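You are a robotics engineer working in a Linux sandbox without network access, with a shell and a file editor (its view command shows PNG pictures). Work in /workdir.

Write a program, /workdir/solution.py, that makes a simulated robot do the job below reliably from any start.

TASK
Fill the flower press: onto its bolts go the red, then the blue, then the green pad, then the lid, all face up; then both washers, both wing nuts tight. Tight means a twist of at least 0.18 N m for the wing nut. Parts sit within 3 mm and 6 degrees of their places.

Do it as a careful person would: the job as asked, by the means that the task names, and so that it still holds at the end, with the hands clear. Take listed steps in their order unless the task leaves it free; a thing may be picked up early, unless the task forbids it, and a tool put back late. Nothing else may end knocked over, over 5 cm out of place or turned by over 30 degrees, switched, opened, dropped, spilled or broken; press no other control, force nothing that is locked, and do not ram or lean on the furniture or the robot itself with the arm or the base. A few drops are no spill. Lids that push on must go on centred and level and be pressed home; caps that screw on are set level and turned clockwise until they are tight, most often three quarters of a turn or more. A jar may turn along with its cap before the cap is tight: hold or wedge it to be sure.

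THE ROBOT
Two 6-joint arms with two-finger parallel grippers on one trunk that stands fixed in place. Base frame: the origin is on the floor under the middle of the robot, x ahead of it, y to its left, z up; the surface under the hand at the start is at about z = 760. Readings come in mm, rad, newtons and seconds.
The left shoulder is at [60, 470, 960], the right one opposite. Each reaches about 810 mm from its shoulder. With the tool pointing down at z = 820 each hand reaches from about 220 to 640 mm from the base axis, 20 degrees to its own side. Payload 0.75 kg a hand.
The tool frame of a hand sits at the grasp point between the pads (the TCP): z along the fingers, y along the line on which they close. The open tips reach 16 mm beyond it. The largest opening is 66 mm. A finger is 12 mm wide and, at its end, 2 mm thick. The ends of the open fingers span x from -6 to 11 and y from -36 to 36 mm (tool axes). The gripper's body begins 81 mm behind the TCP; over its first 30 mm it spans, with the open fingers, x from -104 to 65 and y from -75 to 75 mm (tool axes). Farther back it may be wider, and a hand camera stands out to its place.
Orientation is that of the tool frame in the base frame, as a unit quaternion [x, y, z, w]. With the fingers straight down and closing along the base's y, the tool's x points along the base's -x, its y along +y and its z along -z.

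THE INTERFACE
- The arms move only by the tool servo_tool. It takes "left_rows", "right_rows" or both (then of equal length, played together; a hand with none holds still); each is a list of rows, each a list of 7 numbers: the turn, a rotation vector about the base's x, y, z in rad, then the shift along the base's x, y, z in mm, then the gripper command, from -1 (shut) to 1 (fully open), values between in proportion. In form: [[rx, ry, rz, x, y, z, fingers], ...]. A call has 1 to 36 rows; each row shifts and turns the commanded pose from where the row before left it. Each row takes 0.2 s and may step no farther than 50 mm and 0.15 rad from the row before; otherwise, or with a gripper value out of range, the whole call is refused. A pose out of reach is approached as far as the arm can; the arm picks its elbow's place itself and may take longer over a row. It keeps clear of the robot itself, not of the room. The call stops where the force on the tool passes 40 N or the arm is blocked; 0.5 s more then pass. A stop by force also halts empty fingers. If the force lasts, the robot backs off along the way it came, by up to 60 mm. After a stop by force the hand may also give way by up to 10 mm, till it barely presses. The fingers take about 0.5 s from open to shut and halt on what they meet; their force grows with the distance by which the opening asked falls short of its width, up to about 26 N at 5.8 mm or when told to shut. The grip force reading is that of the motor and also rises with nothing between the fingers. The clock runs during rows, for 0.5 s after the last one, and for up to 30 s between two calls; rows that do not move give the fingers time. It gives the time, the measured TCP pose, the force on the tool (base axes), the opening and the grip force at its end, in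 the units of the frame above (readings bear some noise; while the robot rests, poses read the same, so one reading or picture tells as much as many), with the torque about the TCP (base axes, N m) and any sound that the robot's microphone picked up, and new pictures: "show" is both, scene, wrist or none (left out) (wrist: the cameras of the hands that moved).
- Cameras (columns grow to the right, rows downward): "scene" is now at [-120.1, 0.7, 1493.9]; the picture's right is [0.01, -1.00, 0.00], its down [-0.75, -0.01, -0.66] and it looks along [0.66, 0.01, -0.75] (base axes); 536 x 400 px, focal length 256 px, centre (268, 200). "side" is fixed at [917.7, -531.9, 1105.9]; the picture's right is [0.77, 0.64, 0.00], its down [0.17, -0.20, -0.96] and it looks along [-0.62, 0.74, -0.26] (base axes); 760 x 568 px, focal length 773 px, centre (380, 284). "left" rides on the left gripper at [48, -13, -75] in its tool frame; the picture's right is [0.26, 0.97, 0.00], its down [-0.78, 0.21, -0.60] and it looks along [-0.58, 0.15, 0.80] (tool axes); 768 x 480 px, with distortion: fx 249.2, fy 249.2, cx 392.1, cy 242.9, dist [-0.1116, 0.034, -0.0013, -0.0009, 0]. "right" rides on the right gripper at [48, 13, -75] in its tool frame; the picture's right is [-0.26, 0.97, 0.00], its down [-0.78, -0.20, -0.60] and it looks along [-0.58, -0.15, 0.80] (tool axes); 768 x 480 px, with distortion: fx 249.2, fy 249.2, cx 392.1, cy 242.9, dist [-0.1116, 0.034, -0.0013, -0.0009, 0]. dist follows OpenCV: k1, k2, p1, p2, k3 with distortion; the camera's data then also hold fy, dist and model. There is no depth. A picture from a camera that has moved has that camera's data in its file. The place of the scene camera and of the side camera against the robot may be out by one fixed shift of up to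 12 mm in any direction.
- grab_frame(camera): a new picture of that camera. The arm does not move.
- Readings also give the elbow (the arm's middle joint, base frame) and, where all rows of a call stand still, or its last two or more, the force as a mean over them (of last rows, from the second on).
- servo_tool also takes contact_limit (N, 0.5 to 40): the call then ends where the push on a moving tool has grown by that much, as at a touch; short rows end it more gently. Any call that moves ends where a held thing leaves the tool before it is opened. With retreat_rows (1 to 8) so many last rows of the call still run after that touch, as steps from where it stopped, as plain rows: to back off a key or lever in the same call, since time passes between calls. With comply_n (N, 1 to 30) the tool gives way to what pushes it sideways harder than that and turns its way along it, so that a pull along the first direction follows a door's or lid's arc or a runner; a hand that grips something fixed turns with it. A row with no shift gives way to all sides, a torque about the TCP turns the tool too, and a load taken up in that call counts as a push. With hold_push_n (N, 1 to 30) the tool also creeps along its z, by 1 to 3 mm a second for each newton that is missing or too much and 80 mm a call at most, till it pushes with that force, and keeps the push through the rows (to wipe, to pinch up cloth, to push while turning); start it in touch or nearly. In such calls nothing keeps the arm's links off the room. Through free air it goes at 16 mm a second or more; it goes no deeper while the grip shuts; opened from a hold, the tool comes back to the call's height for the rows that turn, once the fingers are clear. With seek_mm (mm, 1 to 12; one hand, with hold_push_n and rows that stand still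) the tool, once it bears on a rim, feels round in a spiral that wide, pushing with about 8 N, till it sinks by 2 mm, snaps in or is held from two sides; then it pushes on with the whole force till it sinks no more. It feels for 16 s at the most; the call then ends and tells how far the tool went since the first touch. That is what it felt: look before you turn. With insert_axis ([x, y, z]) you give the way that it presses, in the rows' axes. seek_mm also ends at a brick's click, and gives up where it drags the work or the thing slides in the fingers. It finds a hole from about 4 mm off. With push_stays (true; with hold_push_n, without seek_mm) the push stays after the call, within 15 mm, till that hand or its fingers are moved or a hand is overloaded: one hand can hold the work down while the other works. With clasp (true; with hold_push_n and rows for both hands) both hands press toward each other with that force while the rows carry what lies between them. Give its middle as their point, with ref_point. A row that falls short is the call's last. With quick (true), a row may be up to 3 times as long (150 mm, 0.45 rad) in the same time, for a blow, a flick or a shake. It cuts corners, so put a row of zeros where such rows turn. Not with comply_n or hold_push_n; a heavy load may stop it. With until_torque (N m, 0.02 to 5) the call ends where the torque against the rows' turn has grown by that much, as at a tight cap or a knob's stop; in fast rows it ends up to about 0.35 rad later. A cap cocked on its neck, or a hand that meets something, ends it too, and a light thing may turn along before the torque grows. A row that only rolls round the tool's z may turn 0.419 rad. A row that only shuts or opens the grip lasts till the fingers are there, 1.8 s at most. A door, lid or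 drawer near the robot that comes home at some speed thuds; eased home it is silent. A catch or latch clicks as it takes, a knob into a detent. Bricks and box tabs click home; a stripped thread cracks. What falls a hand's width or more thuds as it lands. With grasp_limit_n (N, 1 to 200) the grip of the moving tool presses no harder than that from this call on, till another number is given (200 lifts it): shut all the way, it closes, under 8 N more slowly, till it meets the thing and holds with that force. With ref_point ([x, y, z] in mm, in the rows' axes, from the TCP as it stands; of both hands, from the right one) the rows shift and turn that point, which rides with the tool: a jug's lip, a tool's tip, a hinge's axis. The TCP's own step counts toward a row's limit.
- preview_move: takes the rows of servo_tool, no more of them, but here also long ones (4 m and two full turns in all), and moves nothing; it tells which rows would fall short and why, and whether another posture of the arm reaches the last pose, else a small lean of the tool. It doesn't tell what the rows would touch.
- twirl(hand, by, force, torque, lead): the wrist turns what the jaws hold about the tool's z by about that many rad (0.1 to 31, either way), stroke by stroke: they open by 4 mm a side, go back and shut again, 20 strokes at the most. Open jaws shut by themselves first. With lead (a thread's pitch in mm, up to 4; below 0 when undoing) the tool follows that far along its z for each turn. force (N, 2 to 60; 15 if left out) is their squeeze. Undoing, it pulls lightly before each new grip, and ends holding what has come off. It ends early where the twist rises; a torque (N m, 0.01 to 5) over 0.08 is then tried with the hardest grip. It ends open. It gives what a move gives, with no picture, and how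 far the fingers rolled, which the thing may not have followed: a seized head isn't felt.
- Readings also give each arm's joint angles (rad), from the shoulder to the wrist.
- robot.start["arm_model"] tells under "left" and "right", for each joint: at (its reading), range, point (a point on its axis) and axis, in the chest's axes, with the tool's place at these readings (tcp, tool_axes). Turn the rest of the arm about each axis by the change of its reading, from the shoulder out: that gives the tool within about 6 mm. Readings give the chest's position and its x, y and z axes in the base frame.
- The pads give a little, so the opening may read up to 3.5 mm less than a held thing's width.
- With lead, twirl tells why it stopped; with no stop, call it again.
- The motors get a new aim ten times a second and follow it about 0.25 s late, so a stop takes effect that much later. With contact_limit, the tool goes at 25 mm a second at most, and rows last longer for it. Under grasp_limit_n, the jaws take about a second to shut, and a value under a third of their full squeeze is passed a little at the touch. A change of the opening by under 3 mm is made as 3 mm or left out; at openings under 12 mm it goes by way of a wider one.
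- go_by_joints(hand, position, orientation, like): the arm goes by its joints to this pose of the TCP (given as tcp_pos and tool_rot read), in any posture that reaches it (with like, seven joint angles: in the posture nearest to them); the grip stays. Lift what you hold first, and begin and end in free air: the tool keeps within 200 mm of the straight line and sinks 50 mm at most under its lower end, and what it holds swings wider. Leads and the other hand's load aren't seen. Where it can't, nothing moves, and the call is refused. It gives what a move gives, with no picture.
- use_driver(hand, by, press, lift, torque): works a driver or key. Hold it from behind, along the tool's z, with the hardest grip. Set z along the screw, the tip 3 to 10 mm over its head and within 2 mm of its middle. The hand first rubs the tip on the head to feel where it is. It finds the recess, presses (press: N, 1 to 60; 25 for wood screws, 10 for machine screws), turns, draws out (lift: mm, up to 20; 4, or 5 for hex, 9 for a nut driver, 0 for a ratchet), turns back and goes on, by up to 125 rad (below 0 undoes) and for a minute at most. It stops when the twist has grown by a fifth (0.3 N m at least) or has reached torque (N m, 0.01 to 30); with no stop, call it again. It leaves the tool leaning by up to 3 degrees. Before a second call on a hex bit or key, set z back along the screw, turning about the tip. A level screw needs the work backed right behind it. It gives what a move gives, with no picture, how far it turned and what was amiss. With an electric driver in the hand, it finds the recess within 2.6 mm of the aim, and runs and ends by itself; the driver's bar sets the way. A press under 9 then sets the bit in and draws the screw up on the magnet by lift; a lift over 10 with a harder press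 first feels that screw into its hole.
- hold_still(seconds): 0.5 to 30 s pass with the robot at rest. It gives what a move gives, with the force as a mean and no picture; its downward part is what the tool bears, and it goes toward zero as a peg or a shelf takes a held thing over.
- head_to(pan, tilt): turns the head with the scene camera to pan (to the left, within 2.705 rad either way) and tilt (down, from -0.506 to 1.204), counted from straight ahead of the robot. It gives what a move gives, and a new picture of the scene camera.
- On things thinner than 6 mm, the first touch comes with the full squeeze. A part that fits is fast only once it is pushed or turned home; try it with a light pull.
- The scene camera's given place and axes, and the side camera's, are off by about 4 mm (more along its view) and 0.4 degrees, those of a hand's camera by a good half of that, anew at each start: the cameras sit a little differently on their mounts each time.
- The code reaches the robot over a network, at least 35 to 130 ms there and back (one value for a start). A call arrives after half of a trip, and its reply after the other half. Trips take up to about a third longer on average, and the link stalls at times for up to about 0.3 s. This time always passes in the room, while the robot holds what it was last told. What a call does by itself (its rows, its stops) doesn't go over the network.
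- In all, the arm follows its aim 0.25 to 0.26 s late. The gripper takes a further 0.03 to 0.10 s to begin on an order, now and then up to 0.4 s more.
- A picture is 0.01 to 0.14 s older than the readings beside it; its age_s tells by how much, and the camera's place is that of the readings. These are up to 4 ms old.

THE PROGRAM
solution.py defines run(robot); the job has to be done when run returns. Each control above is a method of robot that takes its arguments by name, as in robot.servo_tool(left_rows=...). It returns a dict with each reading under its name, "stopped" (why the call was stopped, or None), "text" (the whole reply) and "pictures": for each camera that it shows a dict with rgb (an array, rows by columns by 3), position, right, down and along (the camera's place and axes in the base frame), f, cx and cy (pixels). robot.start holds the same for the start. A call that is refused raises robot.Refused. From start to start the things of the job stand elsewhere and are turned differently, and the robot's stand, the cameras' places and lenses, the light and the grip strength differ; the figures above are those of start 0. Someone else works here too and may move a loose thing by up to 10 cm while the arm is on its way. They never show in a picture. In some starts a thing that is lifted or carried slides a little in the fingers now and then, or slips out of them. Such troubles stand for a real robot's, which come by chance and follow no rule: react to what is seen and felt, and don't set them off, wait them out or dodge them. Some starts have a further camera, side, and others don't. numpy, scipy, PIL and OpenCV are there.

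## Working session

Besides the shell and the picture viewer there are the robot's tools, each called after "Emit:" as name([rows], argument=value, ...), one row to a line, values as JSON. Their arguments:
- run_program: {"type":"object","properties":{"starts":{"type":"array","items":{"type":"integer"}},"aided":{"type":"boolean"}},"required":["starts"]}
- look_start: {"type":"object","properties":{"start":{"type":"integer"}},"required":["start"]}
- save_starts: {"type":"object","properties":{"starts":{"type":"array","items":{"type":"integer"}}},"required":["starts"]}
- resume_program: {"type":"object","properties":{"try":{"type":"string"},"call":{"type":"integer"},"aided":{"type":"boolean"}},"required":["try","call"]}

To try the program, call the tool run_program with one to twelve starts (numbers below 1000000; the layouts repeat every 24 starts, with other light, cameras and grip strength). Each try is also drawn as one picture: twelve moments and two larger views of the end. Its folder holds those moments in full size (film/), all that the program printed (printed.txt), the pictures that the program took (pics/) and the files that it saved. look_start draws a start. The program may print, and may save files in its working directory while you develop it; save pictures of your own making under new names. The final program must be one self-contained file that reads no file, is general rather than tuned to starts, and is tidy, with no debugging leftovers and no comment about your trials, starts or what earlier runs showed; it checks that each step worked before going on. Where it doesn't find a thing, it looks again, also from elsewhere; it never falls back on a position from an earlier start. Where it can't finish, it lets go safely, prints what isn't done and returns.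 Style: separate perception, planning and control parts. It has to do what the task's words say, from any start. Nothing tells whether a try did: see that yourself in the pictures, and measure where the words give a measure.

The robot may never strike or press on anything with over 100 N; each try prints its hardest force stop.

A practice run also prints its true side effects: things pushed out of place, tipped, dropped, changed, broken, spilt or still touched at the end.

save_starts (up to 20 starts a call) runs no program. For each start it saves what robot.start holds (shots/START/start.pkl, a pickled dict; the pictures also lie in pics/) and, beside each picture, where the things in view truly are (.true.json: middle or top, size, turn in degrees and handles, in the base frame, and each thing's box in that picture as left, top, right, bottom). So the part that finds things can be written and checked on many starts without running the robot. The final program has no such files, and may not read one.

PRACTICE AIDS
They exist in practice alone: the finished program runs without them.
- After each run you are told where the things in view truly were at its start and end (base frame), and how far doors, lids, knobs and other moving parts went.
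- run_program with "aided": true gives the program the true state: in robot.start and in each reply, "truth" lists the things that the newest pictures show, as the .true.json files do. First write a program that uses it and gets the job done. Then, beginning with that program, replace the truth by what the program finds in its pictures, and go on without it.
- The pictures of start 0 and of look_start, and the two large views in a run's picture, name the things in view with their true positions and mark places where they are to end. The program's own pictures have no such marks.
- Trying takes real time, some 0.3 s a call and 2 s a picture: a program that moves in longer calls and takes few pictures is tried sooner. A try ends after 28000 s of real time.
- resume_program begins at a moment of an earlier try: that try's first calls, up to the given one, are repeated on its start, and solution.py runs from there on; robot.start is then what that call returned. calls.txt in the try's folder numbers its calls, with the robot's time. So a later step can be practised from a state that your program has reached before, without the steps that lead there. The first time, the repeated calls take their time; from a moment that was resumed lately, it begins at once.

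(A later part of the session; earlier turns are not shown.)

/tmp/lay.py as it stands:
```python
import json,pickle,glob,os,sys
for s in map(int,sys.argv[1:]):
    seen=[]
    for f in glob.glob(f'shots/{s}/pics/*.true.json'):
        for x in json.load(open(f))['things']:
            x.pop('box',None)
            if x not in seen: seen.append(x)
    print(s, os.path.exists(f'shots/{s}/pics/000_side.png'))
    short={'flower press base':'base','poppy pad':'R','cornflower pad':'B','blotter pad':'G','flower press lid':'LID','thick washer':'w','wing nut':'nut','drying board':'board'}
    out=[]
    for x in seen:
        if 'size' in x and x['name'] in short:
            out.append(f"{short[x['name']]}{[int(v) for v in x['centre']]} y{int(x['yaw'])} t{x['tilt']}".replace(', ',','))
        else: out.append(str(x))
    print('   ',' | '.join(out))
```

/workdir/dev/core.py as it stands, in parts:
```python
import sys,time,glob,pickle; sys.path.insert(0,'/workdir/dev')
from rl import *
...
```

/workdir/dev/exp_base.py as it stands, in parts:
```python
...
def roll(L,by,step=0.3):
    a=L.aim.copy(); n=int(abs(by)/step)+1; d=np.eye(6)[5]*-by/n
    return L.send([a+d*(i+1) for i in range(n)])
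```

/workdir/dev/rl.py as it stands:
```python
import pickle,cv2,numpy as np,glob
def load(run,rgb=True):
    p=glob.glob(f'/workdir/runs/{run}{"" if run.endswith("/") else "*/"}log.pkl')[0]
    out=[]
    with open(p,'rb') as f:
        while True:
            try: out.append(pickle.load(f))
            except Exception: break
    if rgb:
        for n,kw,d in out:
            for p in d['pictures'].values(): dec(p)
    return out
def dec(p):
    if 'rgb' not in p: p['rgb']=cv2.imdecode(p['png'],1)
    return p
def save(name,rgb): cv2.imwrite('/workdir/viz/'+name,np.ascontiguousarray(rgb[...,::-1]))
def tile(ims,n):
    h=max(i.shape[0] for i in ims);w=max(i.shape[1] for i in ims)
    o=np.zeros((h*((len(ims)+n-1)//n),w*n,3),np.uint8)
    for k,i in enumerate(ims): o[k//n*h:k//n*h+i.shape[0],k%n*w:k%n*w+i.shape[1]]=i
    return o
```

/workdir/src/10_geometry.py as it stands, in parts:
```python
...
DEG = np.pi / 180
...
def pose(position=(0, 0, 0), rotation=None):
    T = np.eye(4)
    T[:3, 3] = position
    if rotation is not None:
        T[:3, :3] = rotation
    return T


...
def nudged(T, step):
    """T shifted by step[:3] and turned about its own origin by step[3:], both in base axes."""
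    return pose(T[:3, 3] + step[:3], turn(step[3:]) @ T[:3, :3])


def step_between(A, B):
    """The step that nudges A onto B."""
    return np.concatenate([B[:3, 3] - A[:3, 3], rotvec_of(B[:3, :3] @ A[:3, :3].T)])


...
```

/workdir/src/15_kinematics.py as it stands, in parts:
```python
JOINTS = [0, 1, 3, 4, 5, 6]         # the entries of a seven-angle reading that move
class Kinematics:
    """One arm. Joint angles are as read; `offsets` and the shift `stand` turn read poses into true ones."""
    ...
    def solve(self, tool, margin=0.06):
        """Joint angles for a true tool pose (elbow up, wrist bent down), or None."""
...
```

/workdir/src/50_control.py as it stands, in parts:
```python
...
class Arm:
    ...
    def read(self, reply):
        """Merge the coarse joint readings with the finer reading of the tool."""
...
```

View /workdir/viz/a.png

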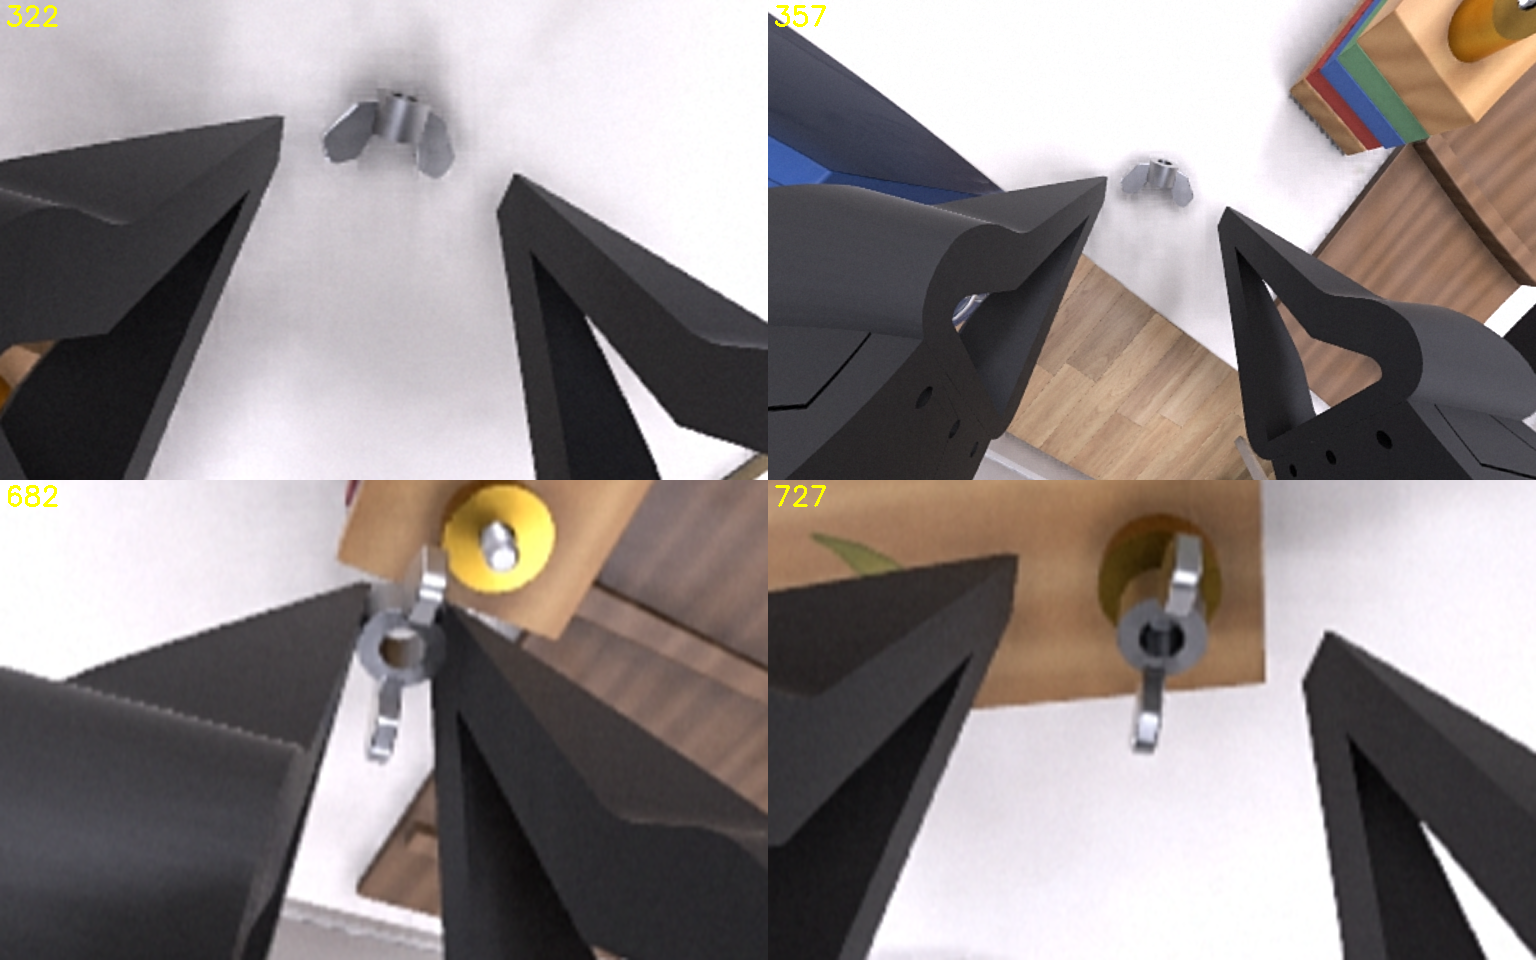

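```bash
cd /workdir && cat > dev/lg.py <<'E'
exec(open('/workdir/dev/core.py').read())
L=load(sys.argv[1],False); h={'l':'left','r':'right'}[sys.argv[2]]
for a in sys.argv[3:]:
    i,j=map(int,(a+'-'+a).split('-')[:2])
    for k in range(i,j+1):
        n,kw,d=L[k]
        if h+'_tcp_pos' not in d:
            print(k,n,[(t['name'][-6:],t['centre'],t['yaw'],t.get('tilt')) for t in d.get('truth') or [] if t['name'] in ('wing nut',)]); continue
        rows=kw.get(h+'_rows'); 
        print(k,n[:5],len(rows or []),np.round(d[h+'_tcp_pos'],1),'F',np.round(d[h+'_force']),'T',np.array(d[h+'_wrist_torque']),'o',d[h+'_opening'],'q',np.round(np.array(d[h+'_joint angles'])[JOINTS]/DEG,1),(d['stopped'] or '')[:60])
E
python3 dev/lg.py 024_start0/ l 326-329 358-369 400-409 | cut -c1-170; ls runs/024_start0/film; python3 - <<'E'
import sys; sys.path.insert(0,'/workdir/dev')
from rl import *
ims=[cv2.imread(f'/workdir/shots/{s}/pics/000_scene.png')[...,::-1][0:300,0:320].copy() for s in range(24)]
for s,im in enumerate(ims): cv2.putText(im,str(s),(5,25),0,.9,(255,0,0),2)
save('a.png',cv2.resize(tile(ims,6),None,fx=.8,fy=.8,interpolation=cv2.INTER_AREA))
E
```

```text
326 servo 5 [554.5 213.8 776.7] F [ 3. -0.  0.] T [0.07 0.06 0.03] o 48.1 q [ 29.8  59.   48.3  -7.   77.9 -42.8] 
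327 servo 6 [554.5 213.8 776.8] F [-1.  1.  1.] T [0.06 0.   0.03] o 32.2 q [ 29.8  59.   48.3  -7.   77.9 -42.8] 
328 servo 27 [554.  212.9 812.3] F [-0. -0. -1.] T [-0.08 -0.12 -0.04] o 0.0 q [ 29.9  56.   47.2  -6.7  82.  -43.3] stopped in row 3 (left hand): the held thing left the
329 servo 4 [553.4 213.3 810.1] F [-2.  1.  0.] T [-0.02 -0.07 -0.01] o 13.6 q [ 29.8  56.   47.6  -6.7  81.7 -43.3] 
358 servo 11 [526.4 273.8 782.5] F [-1.  1.  0.] T [-0.01 -0.09  0.08] o 47.6 q [ 14.1  35.3 101.4  50.6  29.9  92.1] 
359 servo 9 [528.6 274.4 782.8] F [ 1. -0. -0.] T [ 0.01  0.09 -0.06] o 47.6 q [ 14.1  35.3 101.4  50.7  29.2  92.4] 
360 servo 9 [528.6 273.6 783.5] F [-0. -1. -0.] T [ 0.01 -0.06  0.01] o 47.6 q [ 14.1  35.2 101.4  51.   29.3  92.3] 
361 servo 9 [529.2 272.6 783.5] F [ 0. -0. -1.] T [-0.01 -0.06  0.06] o 47.6 q [ 14.1  35.4 101.4  52.   29.3  90.8] 
362 servo 7 [529.7 272.4 783.9] F [ 2.  0. -1.] T [-0.03  0.02 -0.1 ] o 47.6 q [ 14.1  35.4 101.4  52.2  29.2  90.8] 
363 servo 11 [531.4 273.3 775.9] F [ 1. -0.  2.] T [-0.04  0.05 -0.02] o 47.6 q [ 13.9  36.6 101.2  54.4  28.5  87.8] 
364 servo 9 [532.6 272.9 775.7] F [ 0.  0. -0.] T [0.02 0.03 0.02] o 47.6 q [ 13.8  36.7 101.2  55.6  28.5  86.6] 
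365 servo 5 [532.2 272.7 775. ] F [1. 2. 2.] T [ 0.04 -0.01 -0.01] o 47.8 q [ 13.9  36.7 101.2  55.3  28.3  87.2] 
366 servo 7 [532.1 272.9 774.9] F [-1.  3.  5.] T [ 0.09 -0.2   0.14] o 47.8 q [ 13.8  36.8 101.2  55.9  28.6  86.6] 
367 servo 4 [532.6 272.6 775. ] F [-1.  3.  7.] T [-0.12  0.24 -0.13] o 47.6 q [ 14.3  36.6 101.2  54.   27.6  89. ] 
368 servo 5 [532.6 272.4 775.2] F [ 4. -2.  5.] T [-0.06 -0.09 -0.05] o 47.6 q [ 14.5  36.6 100.8  51.7  27.7  91.5] 
369 servo 6 [533.3 274.8 775.3] F [3. 1. 3.] T [ 0.04 -0.16  0.11] o 0.0 q [ 14.3  36.5 100.8  51.1  27.6  92.4] 
400 servo 5 [530.4 268.1 775.3] F [ 3. -1.  0.] T [0.   0.04 0.04] o 47.8 q [ 14.9  36.4 101.9  55.7  26.6  88.5] 
401 servo 6 [529.6 268.1 775.1] F [ 1. -2.  4.] T [-0.05 -0.03  0.04] o 32.5 q [ 14.9  36.3 102.1  55.9  26.6  88.2] 
402 servo 36 [545.6 233.1 826.6] F [-4.  1.  2.] T [ 0.07 -0.05  0.04] o 32.5 q [  9.5  41.3  91.3  72.5  53.5 -88.7] 
403 servo 14 [550.9 231.2 799.8] F [ 1. -0. -1.] T [ 0.01  0.02 -0.01] o 32.5 q [   8.    48.7   87.2   78.2   59.1 -131.8] 
404 servo 15 [551.  231.9 793.1] F [-1. -0. -1.] T [ 0.   -0.01  0.01] o 32.5 q [   8.    49.6   86.8   78.    59.  -132.2] 
405 servo 12 [553.  233.2 794.6] F [ 2.  0. -1.] T [ 0.06  0.   -0.03] o 32.5 q [   7.8   49.6   86.3   77.5   59.1 -131.7] 
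406 servo 12 [553.1 232.2 798.1] F [-2. -1.  0.] T [ 0.06 -0.05  0.09] o 32.5 q [   7.8   49.5   85.6   76.8   60.  -131.2] 
407 servo 11 [553.4 232.1 799.4] F [-1.  0.  0.] T [ 0.07 -0.04  0.05] o 32.5 q [   7.8   49.5   85.3   76.5   60.2 -130.7] 
408 servo 4 [566.9 226.9 811.5] F [ 2. -0. -1.] T [-0.04  0.06 -0.1 ] o 32.5 q [   7.8   49.7   85.3   83.3   60.1 -135.9] 
409 servo 4 [566.9 227.  811.6] F [-2.  1.  0.] T [ 0.05 -0.02  0.03] o 48.4 q [   7.8   49.7   85.3   83.2   60.1 -135.9] 
00_0s.png
01_49s.png
02_86s.png
03_139s.png
04_236s.png
05_377s.png
06_522s.png
07_726s.png
08_902s.png
09_1118s.png
10_1309s.png
11_1538s.png
```

View /workdir/viz/a.png

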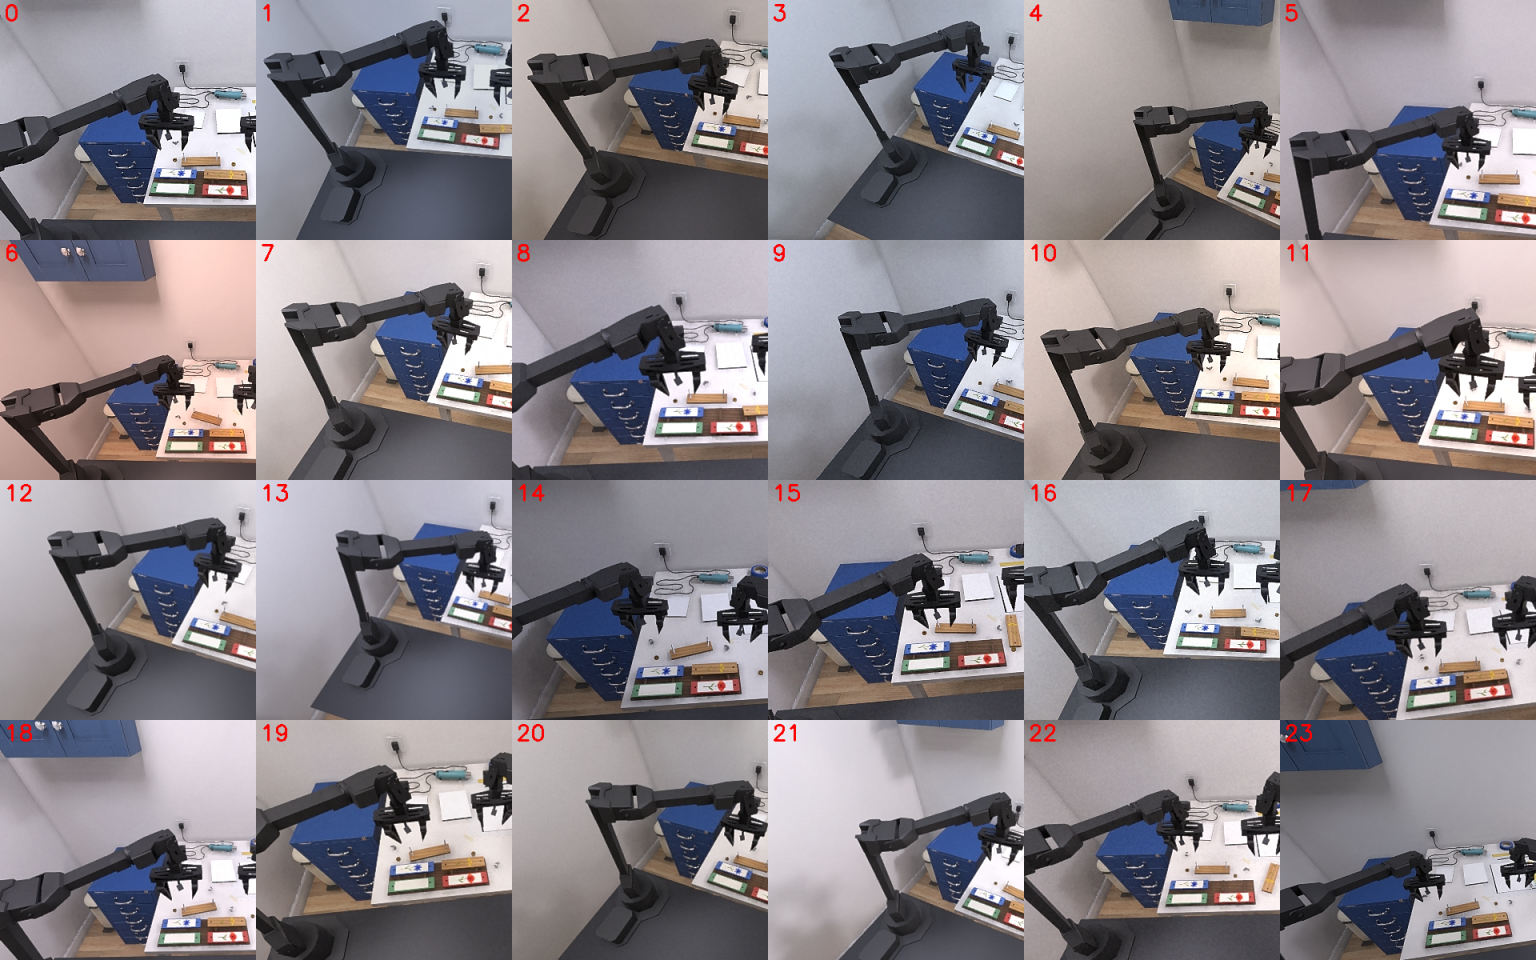

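```bash
cd /workdir && cat > /tmp/c1.py <<'E'
exec(open('/workdir/dev/core.py').read())
L=load(sys.argv[1],False); h={'l':'left','r':'right'}[sys.argv[2]]; lo,hi=map(int,sys.argv[3:5])
kin=Kinematics(L[0][2],h)
rd=lambda d:pose(d[h+'_tcp_pos'],Rotation.from_quat(d[h+'_tool_rot']).as_matrix())
C=None
print([k for k in L[lo][2].keys()])
for k,(n,kw,d) in enumerate(L):
    if n=='go_by_joints' and kw['hand']==h: C=pose(kw['position'],Rotation.from_quat(kw['orientation']).as_matrix())
    if h+'_rows' in kw:
        for r in kw[h+'_rows']: C=nudged(C,np.roll(r[:6],3))
        if d['stopped']: C=rd(d)
        if lo<=k<=hi:
            q=kin.solve(C,0)
            print(k,len(kw[h+'_rows']),'%.1f'%(d['clock']-t),(step_between(C,rd(d))*[1,1,1,57,57,57]).round(1),None if q is None else ((np.array(d[h+'_joint angles'])[JOINTS]-q)/DEG).round(1),(np.array(d[h+'_joint angles'])[JOINTS]/DEG).round(0))
    t=d.get('clock',t if k else 0)
E
python3 /tmp/c1.py 024_start0/ l 323 422 | cut -c1-150 | awk 'NR<8||NR%3==0||($1>=401&&$1<=411)'
```

```text
['stopped', 'clock', 'left_tcp_pos', 'left_tool_rot', 'left_force', 'left_wrist_torque', 'left_opening', 'left_gripper_force', 'left_joint angles', 'l
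323 5 1.9 [ -6.1   2.5 -19.1   0.9   1.6   0.1] [ 0.1  1.6  0.9 -0.  -0.6  0.2] [ 30.  58.  49.  -7.  79. -43.]
324 5 1.6 [ -5.4   2.2 -17.2   0.8   1.6   0.1] [ 0.   1.5  0.4  0.1 -0.2  0.1] [ 30.  59.  48.  -7.  78. -43.]
325 4 1.5 [ -6.2   2.6 -18.5   1.    1.5   0. ] [ 0.   1.7  0.5 -0.1 -0.2  0.2] [ 30.  59.  49.  -7.  78. -43.]
326 5 1.6 [ -4.8   1.9 -16.5   0.7   1.3   0.2] [ 0.   1.6  0.2  0.  -0.2  0.2] [ 30.  59.  48.  -7.  78. -43.]
327 6 2.1 [ -4.8   1.9 -16.4   0.7   1.3   0.2] [ 0.   1.6  0.2  0.  -0.2  0.2] [ 30.  59.  48.  -7.  78. -43.]
328 27 1.2 [0. 0. 0. 0. 0. 0.] [ 0.  -0.   0.1  0.  -0.  -0.1] [ 30.  56.  47.  -7.  82. -43.]
330 11 2.8 [ 1.2 -1.3 -4.8  0.2  0.5  0.1] [ 0.   1.6 -1.9  0.   1.   0.1] [ 30.  53.  41.  -7.  90. -44.]
335 18 4.4 [ 2.3  1.2 -3.5  1.5  0.2  0.1] [ 0.2  1.4 -1.8 -1.3  1.4  0.6] [26. 45. 55. -2. 78. -1.]
344 18 4.5 [ 2.1 -1.3 -0.8  1.1  0.   0.5] [ 0.4  0.8 -1.3 -1.2  0.9  1.3] [23. 37. 70.  0. 70. -1.]
351 4 1.8 [-0.  -0.3  1.   1.1  3.  -0.5] [ 0.1  0.7 -2.7 -6.   3.6  6.7] [ 14.  30.  99.  44.  36. 100.]
358 11 3.1 [-2.2  0.6  0.5  1.2  3.1 -0.6] [ 0.   0.3 -2.1 -8.2  3.   8.5] [ 14.  35. 101.  51.  30.  92.]
361 9 2.4 [-1.6  0.1  0.5  1.   3.1 -0.6] [-0.   0.4 -2.2 -8.4  3.1  8.9] [ 14.  35. 101.  52.  29.  91.]
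364 9 2.5 [ 0.9  0.   4.7  0.7  2.4 -0.7] [-0.1 -0.1 -2.2 -8.6  2.7  8.8] [ 14.  37. 101.  56.  28.  87.]
367 4 1.4 [3.9 2.9 7.9 0.7 2.1 0.1] [-0.4 -0.5 -2.2 -8.6  2.6  9.3] [ 14.  37. 101.  54.  28.  89.]
370 4 1.6 [ 1.3 -1.8 10.8  0.5  2.2 -0.6] [ 0.  -0.8 -2.2 -8.7  3.3  9.4] [ 15.  36. 101.  51.  28.  92.]
373 4 1.9 [ 0.6 -0.5 -1.1  2.3  1.5 -0. ] [ 0.6  1.8 -3.  -1.6  3.5  1.5] [26. 38. 72.  5. 71. 65.]
382 36 8.7 [ 0.5 -0.8  1.7  1.1  2.9 -0.4] [ 0.1  0.6 -2.7 -6.7  3.3  7.4] [ 14.  30. 100.  47.  34.  98.]
387 5 1.9 [-0.8 -0.1  1.3  0.9  2.9 -0.6] [ 0.   0.3 -2.3 -8.4  3.1  8.8] [ 14.  34. 102.  52.  30.  92.]
392 5 1.7 [-1.1 -1.3  1.7  0.7  2.9 -0.7] [ 0.1  0.2 -2.2 -8.4  2.9  8.9] [ 14.  35. 102.  55.  28.  89.]
395 9 2.5 [-1.3 -0.1  3.3  0.8  2.8 -0.5] [-0.1 -0.2 -2.  -9.3  2.7  9.9] [ 14.  36. 102.  58.  27.  87.]
398 4 1.4 [ 1.1 -0.4  3.1  0.9  2.5 -0.6] [-0.   0.  -2.3 -9.5  2.6  9.8] [ 15.  36. 102.  57.  27.  87.]
401 6 2.1 [ 0.5 -1.6  5.7  0.8  2.3 -0.6] [ 0.1 -0.3 -2.1 -9.3  2.6  9.8] [ 15.  36. 102.  56.  27.  88.]
402 36 7.9 [-0.3 -1.9  7.6  0.3  0.4  1.4] [ 0.4 -1.6  1.   0.1 -1.2  1.7] [ 10.  41.  91.  72.  54. -89.]
403 14 3.4 [-1.  -1.1 -0.8 -0.8  1.3  0.8] [-0.   0.2  0.3  1.   0.2  0.7] [   8.   49.   87.   78.   59. -132.]
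404 15 3.7 [-1.9 -0.3 -1.5 -0.4  1.2  1.2] [ 0.  -0.   0.9  1.  -0.2  0.6] [   8.   50.   87.   78.   59. -132.]
405 12 3.1 [-0.6 -0.9 -0.1 -0.7  1.   1. ] [-0.   0.1  0.5  1.2 -0.1  0.4] [   8.   50.   86.   78.   59. -132.]
406 12 3.0 [-0.8 -1.2  1.  -0.9  0.9  0.7] [-0.  -0.   0.4  0.9  0.2  0.4] [   8.   50.   86.   77.   60. -131.]
407 11 2.9 [-1.2 -1.   0.3 -0.7  1.1  0.7] [-0.   0.   0.4  0.9  0.2  0.6] [   8.   50.   85.   76.   60. -131.]
408 4 1.4 [-0.3 -0.7  0.1 -0.8  1.1  0.9] [-0.   0.1  0.3  0.9  0.2  0.7] [   8.   50.   85.   83.   60. -136.]
409 4 2.3 [-0.3 -0.6  0.2 -0.8  1.2  0.8] [-0.   0.1  0.3  0.8  0.2  0.7] [   8.   50.   85.   83.   60. -136.]
410 11 2.9 [ 1.5 -0.8 -2.1 -0.9  1.   1. ] [ 0.   0.5  0.1  1.2 -0.2  0.4] [   8.   44.   86.   88.   60. -136.]
411 20 4.7 [ 2.2 -0.3 -3.9 -0.4  1.   0.2] [-0.3  1.7 -2.4  0.8  1.5 -0. ] [ 25.  49.  42.   7.  84. -77.]
415 19 4.6 [ 1.8 -0.2 -2.5  1.3  0.1  0.5] [ 0.4  1.3 -1.9 -1.2  1.2  1. ] [26. 48. 43.  4. 86. -6.]
```

```bash
cd /workdir && python3 dev/lg.py 024_start0/ l 720-733 | cut -c1-130;  grep -v "_follow.*n[0-9]\|held_pose.*False\|_lower_around\|shut_on -> True\|_turn -> False.*tq 0.0" runs/024_start4/printed.txt | cut -c1-140 | sed -n '3,7p;18,200p'
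```

```text
720 servo 13 [486.6 110.5 843.2] F [ 2. -2.  3.] T [0.13 0.04 0.01] o 11.9 q [ 40.4  49.7  53.   -0.8  77.9 140.6] 
721 servo 36 [485.8 109.4 842.2] F [-6.  3.  2.] T [0.15 0.02 0.05] o 12.2 q [  38.9   47.4   57.6    4.    73.  -138.3] 
722 servo 3 [486.  109.9 841.9] F [-6.  6.  2.] T [ 0.05 -0.06  0.06] o 11.9 q [  39.2   48.6   55.3    2.8   75.5 -161.5] 
723 servo 1 [486.2 109.9 841.9] F [ 1. -0.  1.] T [ 0.33  0.02 -0.07] o 12.2 q [  38.9   48.2   56.1    3.8   74.6 -162.1] 
724 servo 4 [486.4 108.9 842. ] F [ 3. -2.  1.] T [ 0.05  0.08 -0.04] o 48.1 q [  38.8   48.2   56.1    4.4   74.4 -162.3] 
725 servo 27 [492.  108.3 842.4] F [ 1. -1. -0.] T [0.06 0.08 0.05] o 48.1 q [40.4 47.  58.3 -1.4 70.6 21.7] 
726 hold_ 0 [492.  108.1 842.6] F [ 2. -1.  0.] T [ 0.06  0.09 -0.03] o 48.1 q [40.4 47.  58.3 -1.4 70.6 21.7] 
727 grab_frame [('ng nut', [488.0, 112.0, 834.0], 163.0, 0), ('ng nut', [492.0, -36.0, 828.0], -128.0, 0)]
728 servo 7 [491.  107.3 841.6] F [ 3. -3. -0.] T [0.07 0.05 0.02] o 48.1 q [40.4 47.3 57.9 -0.9 71.2 24.4] 
729 servo 7 [489.6 107.6 838.5] F [-1.  1. -1.] T [ 0.02 -0.01  0.02] o 48.1 q [40.3 47.9 57.4 -0.4 71.8 24.4] 
730 servo 7 [490.5 107.9 837.8] F [ 1. -2. -0.] T [0.08 0.05 0.02] o 48.1 q [40.3 48.3 56.7 -0.6 72.4 24.4] 
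731 servo 4 [490.1 107.7 833.1] F [ 4. -3.  0.] T [ 0.07  0.08 -0.03] o 48.1 q [40.3 48.3 57.7 -0.5 71.1 24.4] 
732 servo 6 [489.5 108.3 833.2] F [ 1. -0. -0.] T [-0.01 -0.02 -0.04] o 18.8 q [40.3 48.3 57.7 -0.5 71.3 24.4] 
733 servo 4 [489.8 108.6 833.5] F [ 3. -3. -1.] T [0.01 0.06 0.04] o 32.8 q [40.3 48.2 57.8 -0.7 71.3 24.4] 
  71   133  _accept -> lid True 0.82 (366.2 -11.9 772.6 y91.3 t0.3)
  71   133  _accept -> washer True 0.84 (448.3 243.6 760.0 y0.0 t0.0)
  71   133  _accept -> washer True 0.87 (454.1 -36.6 759.9 y-0.0 t0.0)
  71   133  _accept -> wing nut True 0.57 (472.8 -89.3 766.3 y-73.2 t90.6)
  71   133  _accept -> wing nut True 0.54 (567.6 159.8 766.5 y-142.3 t90.9)
      [ 0.3   0.22 -0.18  0.31 -1.07  3.11] [ 0.7  -0.67  0.27]
      [ 0.5   0.45 -0.18 -3.22  0.29 -2.16] [-0.77  0.98  0.63]
  71   133 == put the red pad on cpu 23
  71   133 pick left red pad (288.1 -13.8 773.2 y91.3 t0.1) slab_grips c0.1 lean 15/15 goal (474.2 86.9 773.6 y100.9 t0.2)
  86   174 absorb -> press REJECTED
  99   196 _touch_down -> landing [-0.06  0.13] sunk 0.9 miss [ 0.52  0.13  0.92  0.   -0.26  0.2 ] F[-0.3  0.9  1.3]
 106   207 _touch_down -> landing [-0.11 -0.23] sunk 7.2 miss [ 1.77 -0.65  7.16 -0.32 -1.23  0.2 ] F[-1.5  0.7  0.3]
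 107   211 let_go (473.0 86.7 774.8 y100.5 t1.4)
 111   217 == put the blue pad on cpu 25
 111   217 pick left blue pad (361.3 202.2 773.1 y91.3 t0.0) slab_grips c0.2 lean 15/15 goal (474.1 87.2 782.6 y-79.2 t0.2)
 126   248 _follow -> press Press None
 138   268 _touch_down -> landing [-0.1   0.16] sunk 2.4 miss [1.01 0.01 2.41 0.04 0.3  0.03] F[-2.   1.5 -0.4]
 142   276 _touch_down -> landing [0.59 0.51] sunk 6.3 miss [ 1.27 -1.6   6.34 -0.54 -0.84 -0.23] F[ 0.7  0.6 -0.9]
 143   279 let_go (471.8 88.4 782.8 y-79.5 t1.4)
 147   285 == put the green pad on cpu 27
 147   285 pick left green pad (283.3 200.5 773.1 y91.3 t0.0) slab_grips c0.2 lean 15/15 goal (473.0 87.4 791.6 y-79.8 t0.2)
 166   321 _follow -> press Press None
 166   321 absorb -> press REJECTED
 174   335 _touch_down -> landing [-0.13  0.06] sunk 5.9 miss [ 1.67 -1.58  5.87  0.12 -0.04  0.08] F[-2.1  1.  -0.7]
 175   338 let_go (470.6 89.9 791.8 y-79.3 t0.3)
 179   344 == put the lid on cpu 28
 179   344 pick left lid (366.2 -11.9 772.6 y91.3 t0.3) slab_grips c0.1 lean 15/15 goal (472.4 88.4 800.6 y100.7 t0.2)
 200   374 _follow -> press Press None
 204   383 _touch_down -> landing [ 0.13 -0.33] sunk 5.9 miss [ 0.65 -1.03  5.85 -0.18 -0.53 -0.12] F[ 0.4 -1.  -0.9]
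 205   386 let_go (470.7 91.1 801.2 y100.2 t0.8)
 209   392 == find both washers cpu 29
 209   392 == put the left washer on cpu 29
 209   392 pick left washer (448.3 243.6 760.0 y0.0 t0.0) upright_grips c0.0 lean 0/0 goal (457.9 163.0 812.6 y-4.8 t0.2)
 233   430 _touch_down -> landing [0.14 0.03] sunk 5.0 miss [ 1.25 -1.12  5.04 -0.26 -1.11 -0.09] F[-0.4 -0.4 -0.7]
 234   432 let_go (456.7 164.8 813.1 y-4.6 t1.4)
 238   438 == put the right washer on cpu 31
 238   438 pick right washer (454.1 -36.6 759.9 y-0.0 t0.0) upright_grips c1.0 lean 28/28 goal (484.6 17.9 812.6 y-34.6 t0.2)
 267   491 _touch_down -> landing [0.18 0.03] sunk 7.5 miss [ 1.25  1.68  7.5   0.64 -0.36 -0.06] F[-0.7  0.2  0.5]
 268   492 let_go (483.0 15.8 813.3 y-34.2 t1.0)
 272   498 == find both wing nuts cpu 32
 272   498 == stand the left wing nut up cpu 32
 272   498 pick left wing nut (567.6 159.8 766.5 y-142.3 t90.9) span_grips c2.6 lean -20/52 goal (500.3 245.3 762.1 y-30.0 t19.0)
 290   541 let_go (499.2 244.5 761.7 y-30.0 t19.0)
 292   545 inspect wing nut [497.98 242.27 769.3 ]
 302   563 _accept -> wing nut True 0.57 (499.7 244.8 760.0 y152.8 t0.2)
 302   563 == stand the right wing nut up cpu 35
 302   563 pick right wing nut (472.8 -89.3 766.3 y-73.2 t90.6) span_grips c2.0 lean -35/46 goal (436.7 -178.2 761.1 y-150.0 t10.0)
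 318   601 let_go (436.8 -177.2 763.0 y-150.0 t10.2)
 320   606 inspect wing nut [ 436.07 -176.    770.9 ]
 330   623 _accept -> wing nut True 0.48 (436.7 -178.7 760.3 y-149.6 t6.8)
 330   623 == tighten the right wing nut cpu 37
 330   623 pick left press (470.9 91.0 759.6 y100.5 t0.3) press c1.8 lean -20/-20 goal (446.9 -9.0 759.6 y95.9 t0.3)
 344   652 hold_press -> (450.6 -7.7 760.0 y96.4 t0.0)
 344   652 pick right wing nut (436.7 -178.7 760.3 y-149.6 t6.8) hub_grips c0.0 lean 0/0 goal (436.7 -178.7 760.3 y-149.6 t6.8)
 369   696 _touch_down -> landing [-0.18 -0.22] sunk 2.5 miss [ 0.6   0.05  2.46  0.18 -0.17  0.11] F[3.  1.5 6. ]
 435   846 _turn -> False wrist -134 tq -0.01 twist 0.03 open 12.0 z 821.9 hub 821.8
 506   952 _turn -> False wrist -133 tq 0.28 twist 0.25 open 11.4 z 819.4 hub 820.0
 520   977 _turn -> True wrist -39 tq 0.40 twist 0.35 open 11.7 z 817.5 hub 819.9
 529   992 == tighten the left wing nut cpu 43
 529   992 pick right press (452.7 -8.8 760.0 y96.4 t0.0) press c1.6 lean -30/-30 goal (446.9 -9.0 759.6 y100.5 t0.3)
 543  1028 hold_press -> (454.0 -8.2 760.0 y96.9 t0.0)
 543  1028 pick left wing nut (499.7 244.8 760.0 y152.8 t0.2) hub_grips c0.0 lean 0/0 goal (499.7 244.8 760.0 y152.8 t0.2)
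 559  1057 _follow -> press Press None
 565  1068 _touch_down -> landing [0.16 0.08] sunk 2.2 miss [-0.11 -0.04  2.21 -0.37 -0.44  0.18] F[-1.7  1.6 -2.1]
 699  1325 _turn -> False wrist -42 tq 0.31 twist 0.32 open 11.7 z 819.5 hub 820.0
 711  1347 _turn -> True wrist 96 tq 0.55 twist 0.30 open 11.7 z 821.0 hub 820.0
 720  1360 == slide the press back to its place cpu 50
 720  1360 pick left press (455.5 -6.4 760.0 y96.4 t0.0) press_grips c1.1 lean 20/20 goal (470.9 91.0 759.6 y100.5 t0.3)
 735  1393 hold_press -> (470.7 87.6 760.0 y99.9 t0.0)
The press is filled and both wing nuts are tight.
 741  1405 end cpu 51
```

```bash
cd /workdir && export OMP_NUM_THREADS=1 OPENBLAS_NUM_THREADS=1; python3 /tmp/lay.py $(seq 0 23) 2>&1 | cut -c1-220; DBG=1 python3 dev/dry.py 0 2 8 18 26 32 42 | cut -c1-220
```

```text
0 True
    base[499,78,794] y-88 t0 | R[334,-28,777] y-92 t0 | B[419,183,777] y-92 t0 | G[341,186,777] y-92 t0 | LID[412,-31,779] y-92 t0 | w[511,203,763] y162 t0 | w[487,-73,763] y23 t0 | nut[626,215,766] y102 t90 | nut[445,-2
1 True
    base[460,101,794] y-90 t0 | R[293,-7,777] y-93 t0 | B[383,202,777] y-93 t0 | G[305,207,777] y-93 t0 | LID[370,-90,777] y-81 t7 | w[479,252,763] y-89 t0 | w[453,-56,763] y-116 t0 | nut[488,269,766] y159 t90 | nut[465,
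2 True
    base[492,62,794] y-90 t0 | R[338,-45,777] y-90 t0 | B[416,169,777] y-90 t0 | G[338,169,777] y-90 t0 | LID[496,-210,766] y-84 t0 | w[521,202,763] y-75 t0 | w[426,-203,763] y66 t0 | nut[666,52,766] y-43 t90 | nut[516,-
3 True
    base[442,112,794] y-90 t0 | R[285,7,777] y-91 t0 | B[368,219,777] y-91 t0 | G[290,221,777] y-91 t0 | LID[440,-62,776] y-180 t4 | w[432,-25,763] y-101 t0 | nut[520,60,766] y85 t90 | nut[444,-130,766] y-64 t90 | board[
4 True
    base[471,91,794] y-79 t0 | R[286,-11,777] y-88 t0 | B[358,205,777] y-88 t0 | G[280,203,777] y-88 t0 | LID[364,-9,779] y-88 t0 | w[445,247,763] y-139 t0 | w[452,-32,763] y-74 t0 | nut[559,172,766] y-142 t90 | nut[462,
5 True
    base[522,56,794] y-85 t0 | R[329,-37,777] y-91 t0 | B[412,175,777] y-91 t0 | G[334,177,777] y-91 t0 | LID[407,-39,779] y-91 t0 | w[523,195,763] y-70 t0 | w[403,-183,763] y-102 t0 | nut[595,251,766] y141 t90 | nut[497
6 True
    base[469,64,794] y-109 t0 | R[283,-51,777] y-89 t0 | B[358,164,777] y-89 t0 | G[280,163,777] y-89 t0 | LID[361,-50,779] y-89 t0 | w[431,190,763] y176 t0 | w[429,-99,763] y-88 t0 | nut[475,232,766] y-108 t90 | nut[424
7 True
    base[518,42,794] y-75 t0 | R[338,-45,777] y-90 t0 | B[416,169,777] y-90 t0 | G[338,169,777] y-90 t0 | LID[416,-45,779] y-90 t0 | w[488,189,763] y77 t0 | w[516,-155,763] y-161 t0 | nut[624,199,766] y67 t90 | nut[408,-
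8 True
    base[497,56,794] y-92 t0 | R[335,-53,777] y-91 t0 | B[417,160,777] y-91 t0 | G[339,161,777] y-91 t0 | LID[418,-188,773] y94 t4 | w[493,198,763] y33 t0 | w[489,-68,763] y-79 t0 | nut[598,65,766] y-53 t90 | nut[521,-16
9 True
    base[456,81,794] y88 t0 | R[281,1,777] y-91 t0 | B[363,214,777] y-91 t0 | G[285,215,777] y-91 t0 | LID[359,0,779] y-91 t0 | w[459,249,763] y152 t0 | w[425,-47,763] y-117 t0 | nut[519,107,766] y105 t90 | nut[444,-117,
10 True
    base[511,24,794] y-90 t0 | R[341,-34,777] y-88 t0 | B[410,183,777] y-88 t0 | G[332,180,777] y-88 t0 | LID[419,-31,779] y-88 t0 | w[524,159,763] y-84 t0 | w[338,-169,763] y-156 t0 | nut[589,252,766] y108 t90 | nut[484
11 True
    base[491,126,794] y-88 t0 | R[338,5,777] y-90 t0 | B[416,219,777] y-90 t0 | G[338,219,777] y-90 t0 | LID[416,5,779] y-90 t0 | w[502,257,763] y-91 t0 | w[430,-197,763] y-153 t0 | nut[593,194,766] y82 t90 | nut[497,-67
12 True
    base[439,100,794] y-92 t0 | R[284,-4,777] y-89 t0 | B[358,212,777] y-89 t0 | G[280,210,777] y-89 t0 | LID[452,-35,774] y177 t10 | w[466,219,763] y-97 t0 | w[461,-167,763] y112 t0 | nut[525,200,766] y-44 t90 | nut[308
13 True
    base[500,61,794] y-95 t0 | R[332,-35,777] y-92 t0 | B[418,176,777] y-92 t0 | G[340,179,777] y-92 t0 | LID[410,-38,779] y-92 t0 | w[482,-67,763] y120 t0 | w[492,-136,763] y-100 t0 | nut[635,189,766] y-13 t90 | nut[486
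14 True
    base[471,103,794] y-77 t0 | R[281,6,777] y-90 t0 | B[361,220,777] y-90 t0 | G[283,220,777] y-90 t0 | LID[359,6,779] y-90 t0 | w[444,250,763] y-156 t0 | w[339,-178,763] y-81 t0 | nut[535,285,766] y-154 t90 | nut[476,-
15 True
    base[519,52,794] y-96 t0 | R[338,-45,777] y-90 t0 | B[416,169,777] y-90 t0 | G[338,169,777] y-90 t0 | LID[487,-199,766] y-3 t0 | w[510,191,763] y158 t0 | w[385,-183,763] y-133 t0 | nut[662,231,766] y-170 t90 | nut[50
16 True
    base[465,74,794] y-86 t0 | R[280,-14,777] y-91 t0 | B[363,198,777] y-91 t0 | G[285,200,777] y-91 t0 | LID[345,-84,778] y91 t7 | w[449,213,763] y32 t0 | w[469,-173,763] y-88 t0 | nut[475,279,766] y97 t90 | nut[428,-80
17 True
    base[490,60,794] y-93 t0 | R[338,-45,777] y-90 t0 | B[416,169,777] y-90 t0 | G[338,169,777] y-90 t0 | LID[416,-45,779] y-90 t0 | w[508,208,763] y74 t0 | w[507,-132,763] y-173 t0 | nut[577,234,766] y21 t90 | nut[484,-
18 True
    base[448,72,794] y-78 t0 | R[282,-65,777] y-89 t0 | B[357,150,777] y-89 t0 | G[279,149,777] y-89 t0 | LID[360,-64,779] y-89 t0 | w[445,199,763] y-75 t0 | w[401,-200,763] y13 t0 | nut[591,12,766] y155 t90 | nut[446,-9
19 True
    base[452,117,794] y-81 t0 | R[289,-25,777] y-90 t0 | B[366,189,777] y-90 t0 | G[288,189,777] y-90 t0 | LID[367,-25,779] y-90 t0 | w[435,255,763] y-80 t0 | w[427,-76,763] y-99 t0 | nut[501,280,766] y-139 t90 | nut[352
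20 True
    base[442,112,794] y-90 t0 | R[280,-31,777] y-92 t0 | B[364,181,777] y-92 t0 | G[286,183,777] y-92 t0 | LID[386,-134,775] y89 t6 | w[431,241,763] y8 t0 | w[443,-154,763] y-137 t0 | nut[544,128,766] y124 t90 | nut[452,
21 True
    base[445,69,794] y-99 t0 | R[278,6,777] y-91 t0 | B[359,219,777] y-91 t0 | G[281,220,777] y-91 t0 | LID[356,5,779] y-91 t0 | w[469,213,763] y-102 t0 | w[460,-55,763] y130 t0 | nut[649,198,766] y-23 t90 | nut[457,-127
22 True
    base[463,115,794] y-91 t0 | R[288,5,777] y-90 t0 | B[366,219,777] y-90 t0 | G[288,219,777] y-90 t0 | LID[407,-183,766] y159 t0 | w[468,246,763] y-94 t0 | w[424,-3,763] y-82 t0 | nut[579,265,766] y13 t90 | nut[462,-60
23 True
    base[465,70,794] y-82 t0 | R[292,-66,777] y-91 t0 | B[372,148,777] y-91 t0 | G[294,148,777] y-91 t0 | LID[370,-66,779] y-91 t0 | w[454,192,763] y-103 t0 | w[473,-116,763] y-172 t0 | nut[590,296,766] y-79 t90 | nut[47
2 4s [93, 956, 30] R:lis 2.2 l40/40 | DBG 9 at [666.  52. 766.] yaw -43
   left span_grips reach 0 free []
   left axis_grips reach 0 free [][([529.0, 207.0], 0.4), ([499.0, 207.0], 0.5), ([544.0, 234.0], 0.8)]
   right span_grips reach 0 free []
   right axis_grips reach 0 free [][([529.0, 207.0], 6.4), ([499.0, 207.0], 6.5), ([544.0, 234.0], 6.8)] Setback in 'stand the left wing nut up': no hand can get at the wing nut
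8 4s [93, 1008, 30] R:lis 2.2 l40/40 | DBG 9 at [598.  65. 766.] yaw -52
   left span_grips reach 0 free []
   left axis_grips reach 23 free [][([529.0, 207.0], 0.3), ([499.0, 207.0], 0.4), ([547.0, 231.0], 1.0)]
   right span_grips reach 0 free []
   right axis_grips reach 0 free [][([526.0, 201.0], 6.3), ([499.0, 216.0], 6.4), ([541.0, 228.0], 6.7)] Setback in 'stand the left wing nut up': no hand can get at the wing nut
18 4s [91, 909, 30] DBG 9 at [591.  12. 766.] yaw 155
   left span_grips reach 0 free []
   left axis_grips reach 8 free [][([523.0, 219.0], 0.9), ([445.0, 219.0], 1.0), ([493.0, 219.0], 1.0)]
   right span_grips reach 0 free []
   right axis_grips reach 0 free [][([415.0, -15.0], 6.3), ([508.0, 171.0], 6.4), ([523.0, 198.0], 6.4)] Setback in 'stand the left wing nut up': no hand can get at the wing nut
26 4s [93, 956, 30] R:lis 2.2 l40/40 | DBG 9 at [666.  52. 766.] yaw 137
   left span_grips reach 0 free []
   left axis_grips reach 0 free [][([529.0, 207.0], 0.4), ([499.0, 207.0], 0.5), ([544.0, 234.0], 0.8)]
   right span_grips reach 0 free []
   right axis_grips reach 0 free [][([529.0, 207.0], 6.4), ([499.0, 207.0], 6.5), ([544.0, 234.0], 6.8)] Setback in 'stand the left wing nut up': no hand can get at the wing nut
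32 4s [93, 1008, 30] R:lis 2.2 l40/40 | DBG 9 at [598.  65. 766.] yaw 126
   left span_grips reach 0 free []
   left axis_grips reach 23 free [][([529.0, 207.0], 0.3), ([499.0, 207.0], 0.4), ([547.0, 231.0], 1.0)]
   right span_grips reach 0 free []
   right axis_grips reach 0 free [][([526.0, 201.0], 6.3), ([499.0, 216.0], 6.4), ([541.0, 228.0], 6.7)] Setback in 'stand the left wing nut up': no hand can get at the wing nut
42 4s [91, 909, 30] DBG 9 at [591.  12. 766.] yaw -24
   left span_grips reach 0 free []
   left axis_grips reach 8 free [][([523.0, 219.0], 0.9), ([445.0, 219.0], 1.0), ([493.0, 219.0], 1.0)]
   right span_grips reach 0 free []
   right axis_grips reach 0 free [][([415.0, -15.0], 6.3), ([508.0, 171.0], 6.4), ([523.0, 198.0], 6.4)] Setback in 'stand the left wing nut up': no hand can get at the wing nut
```

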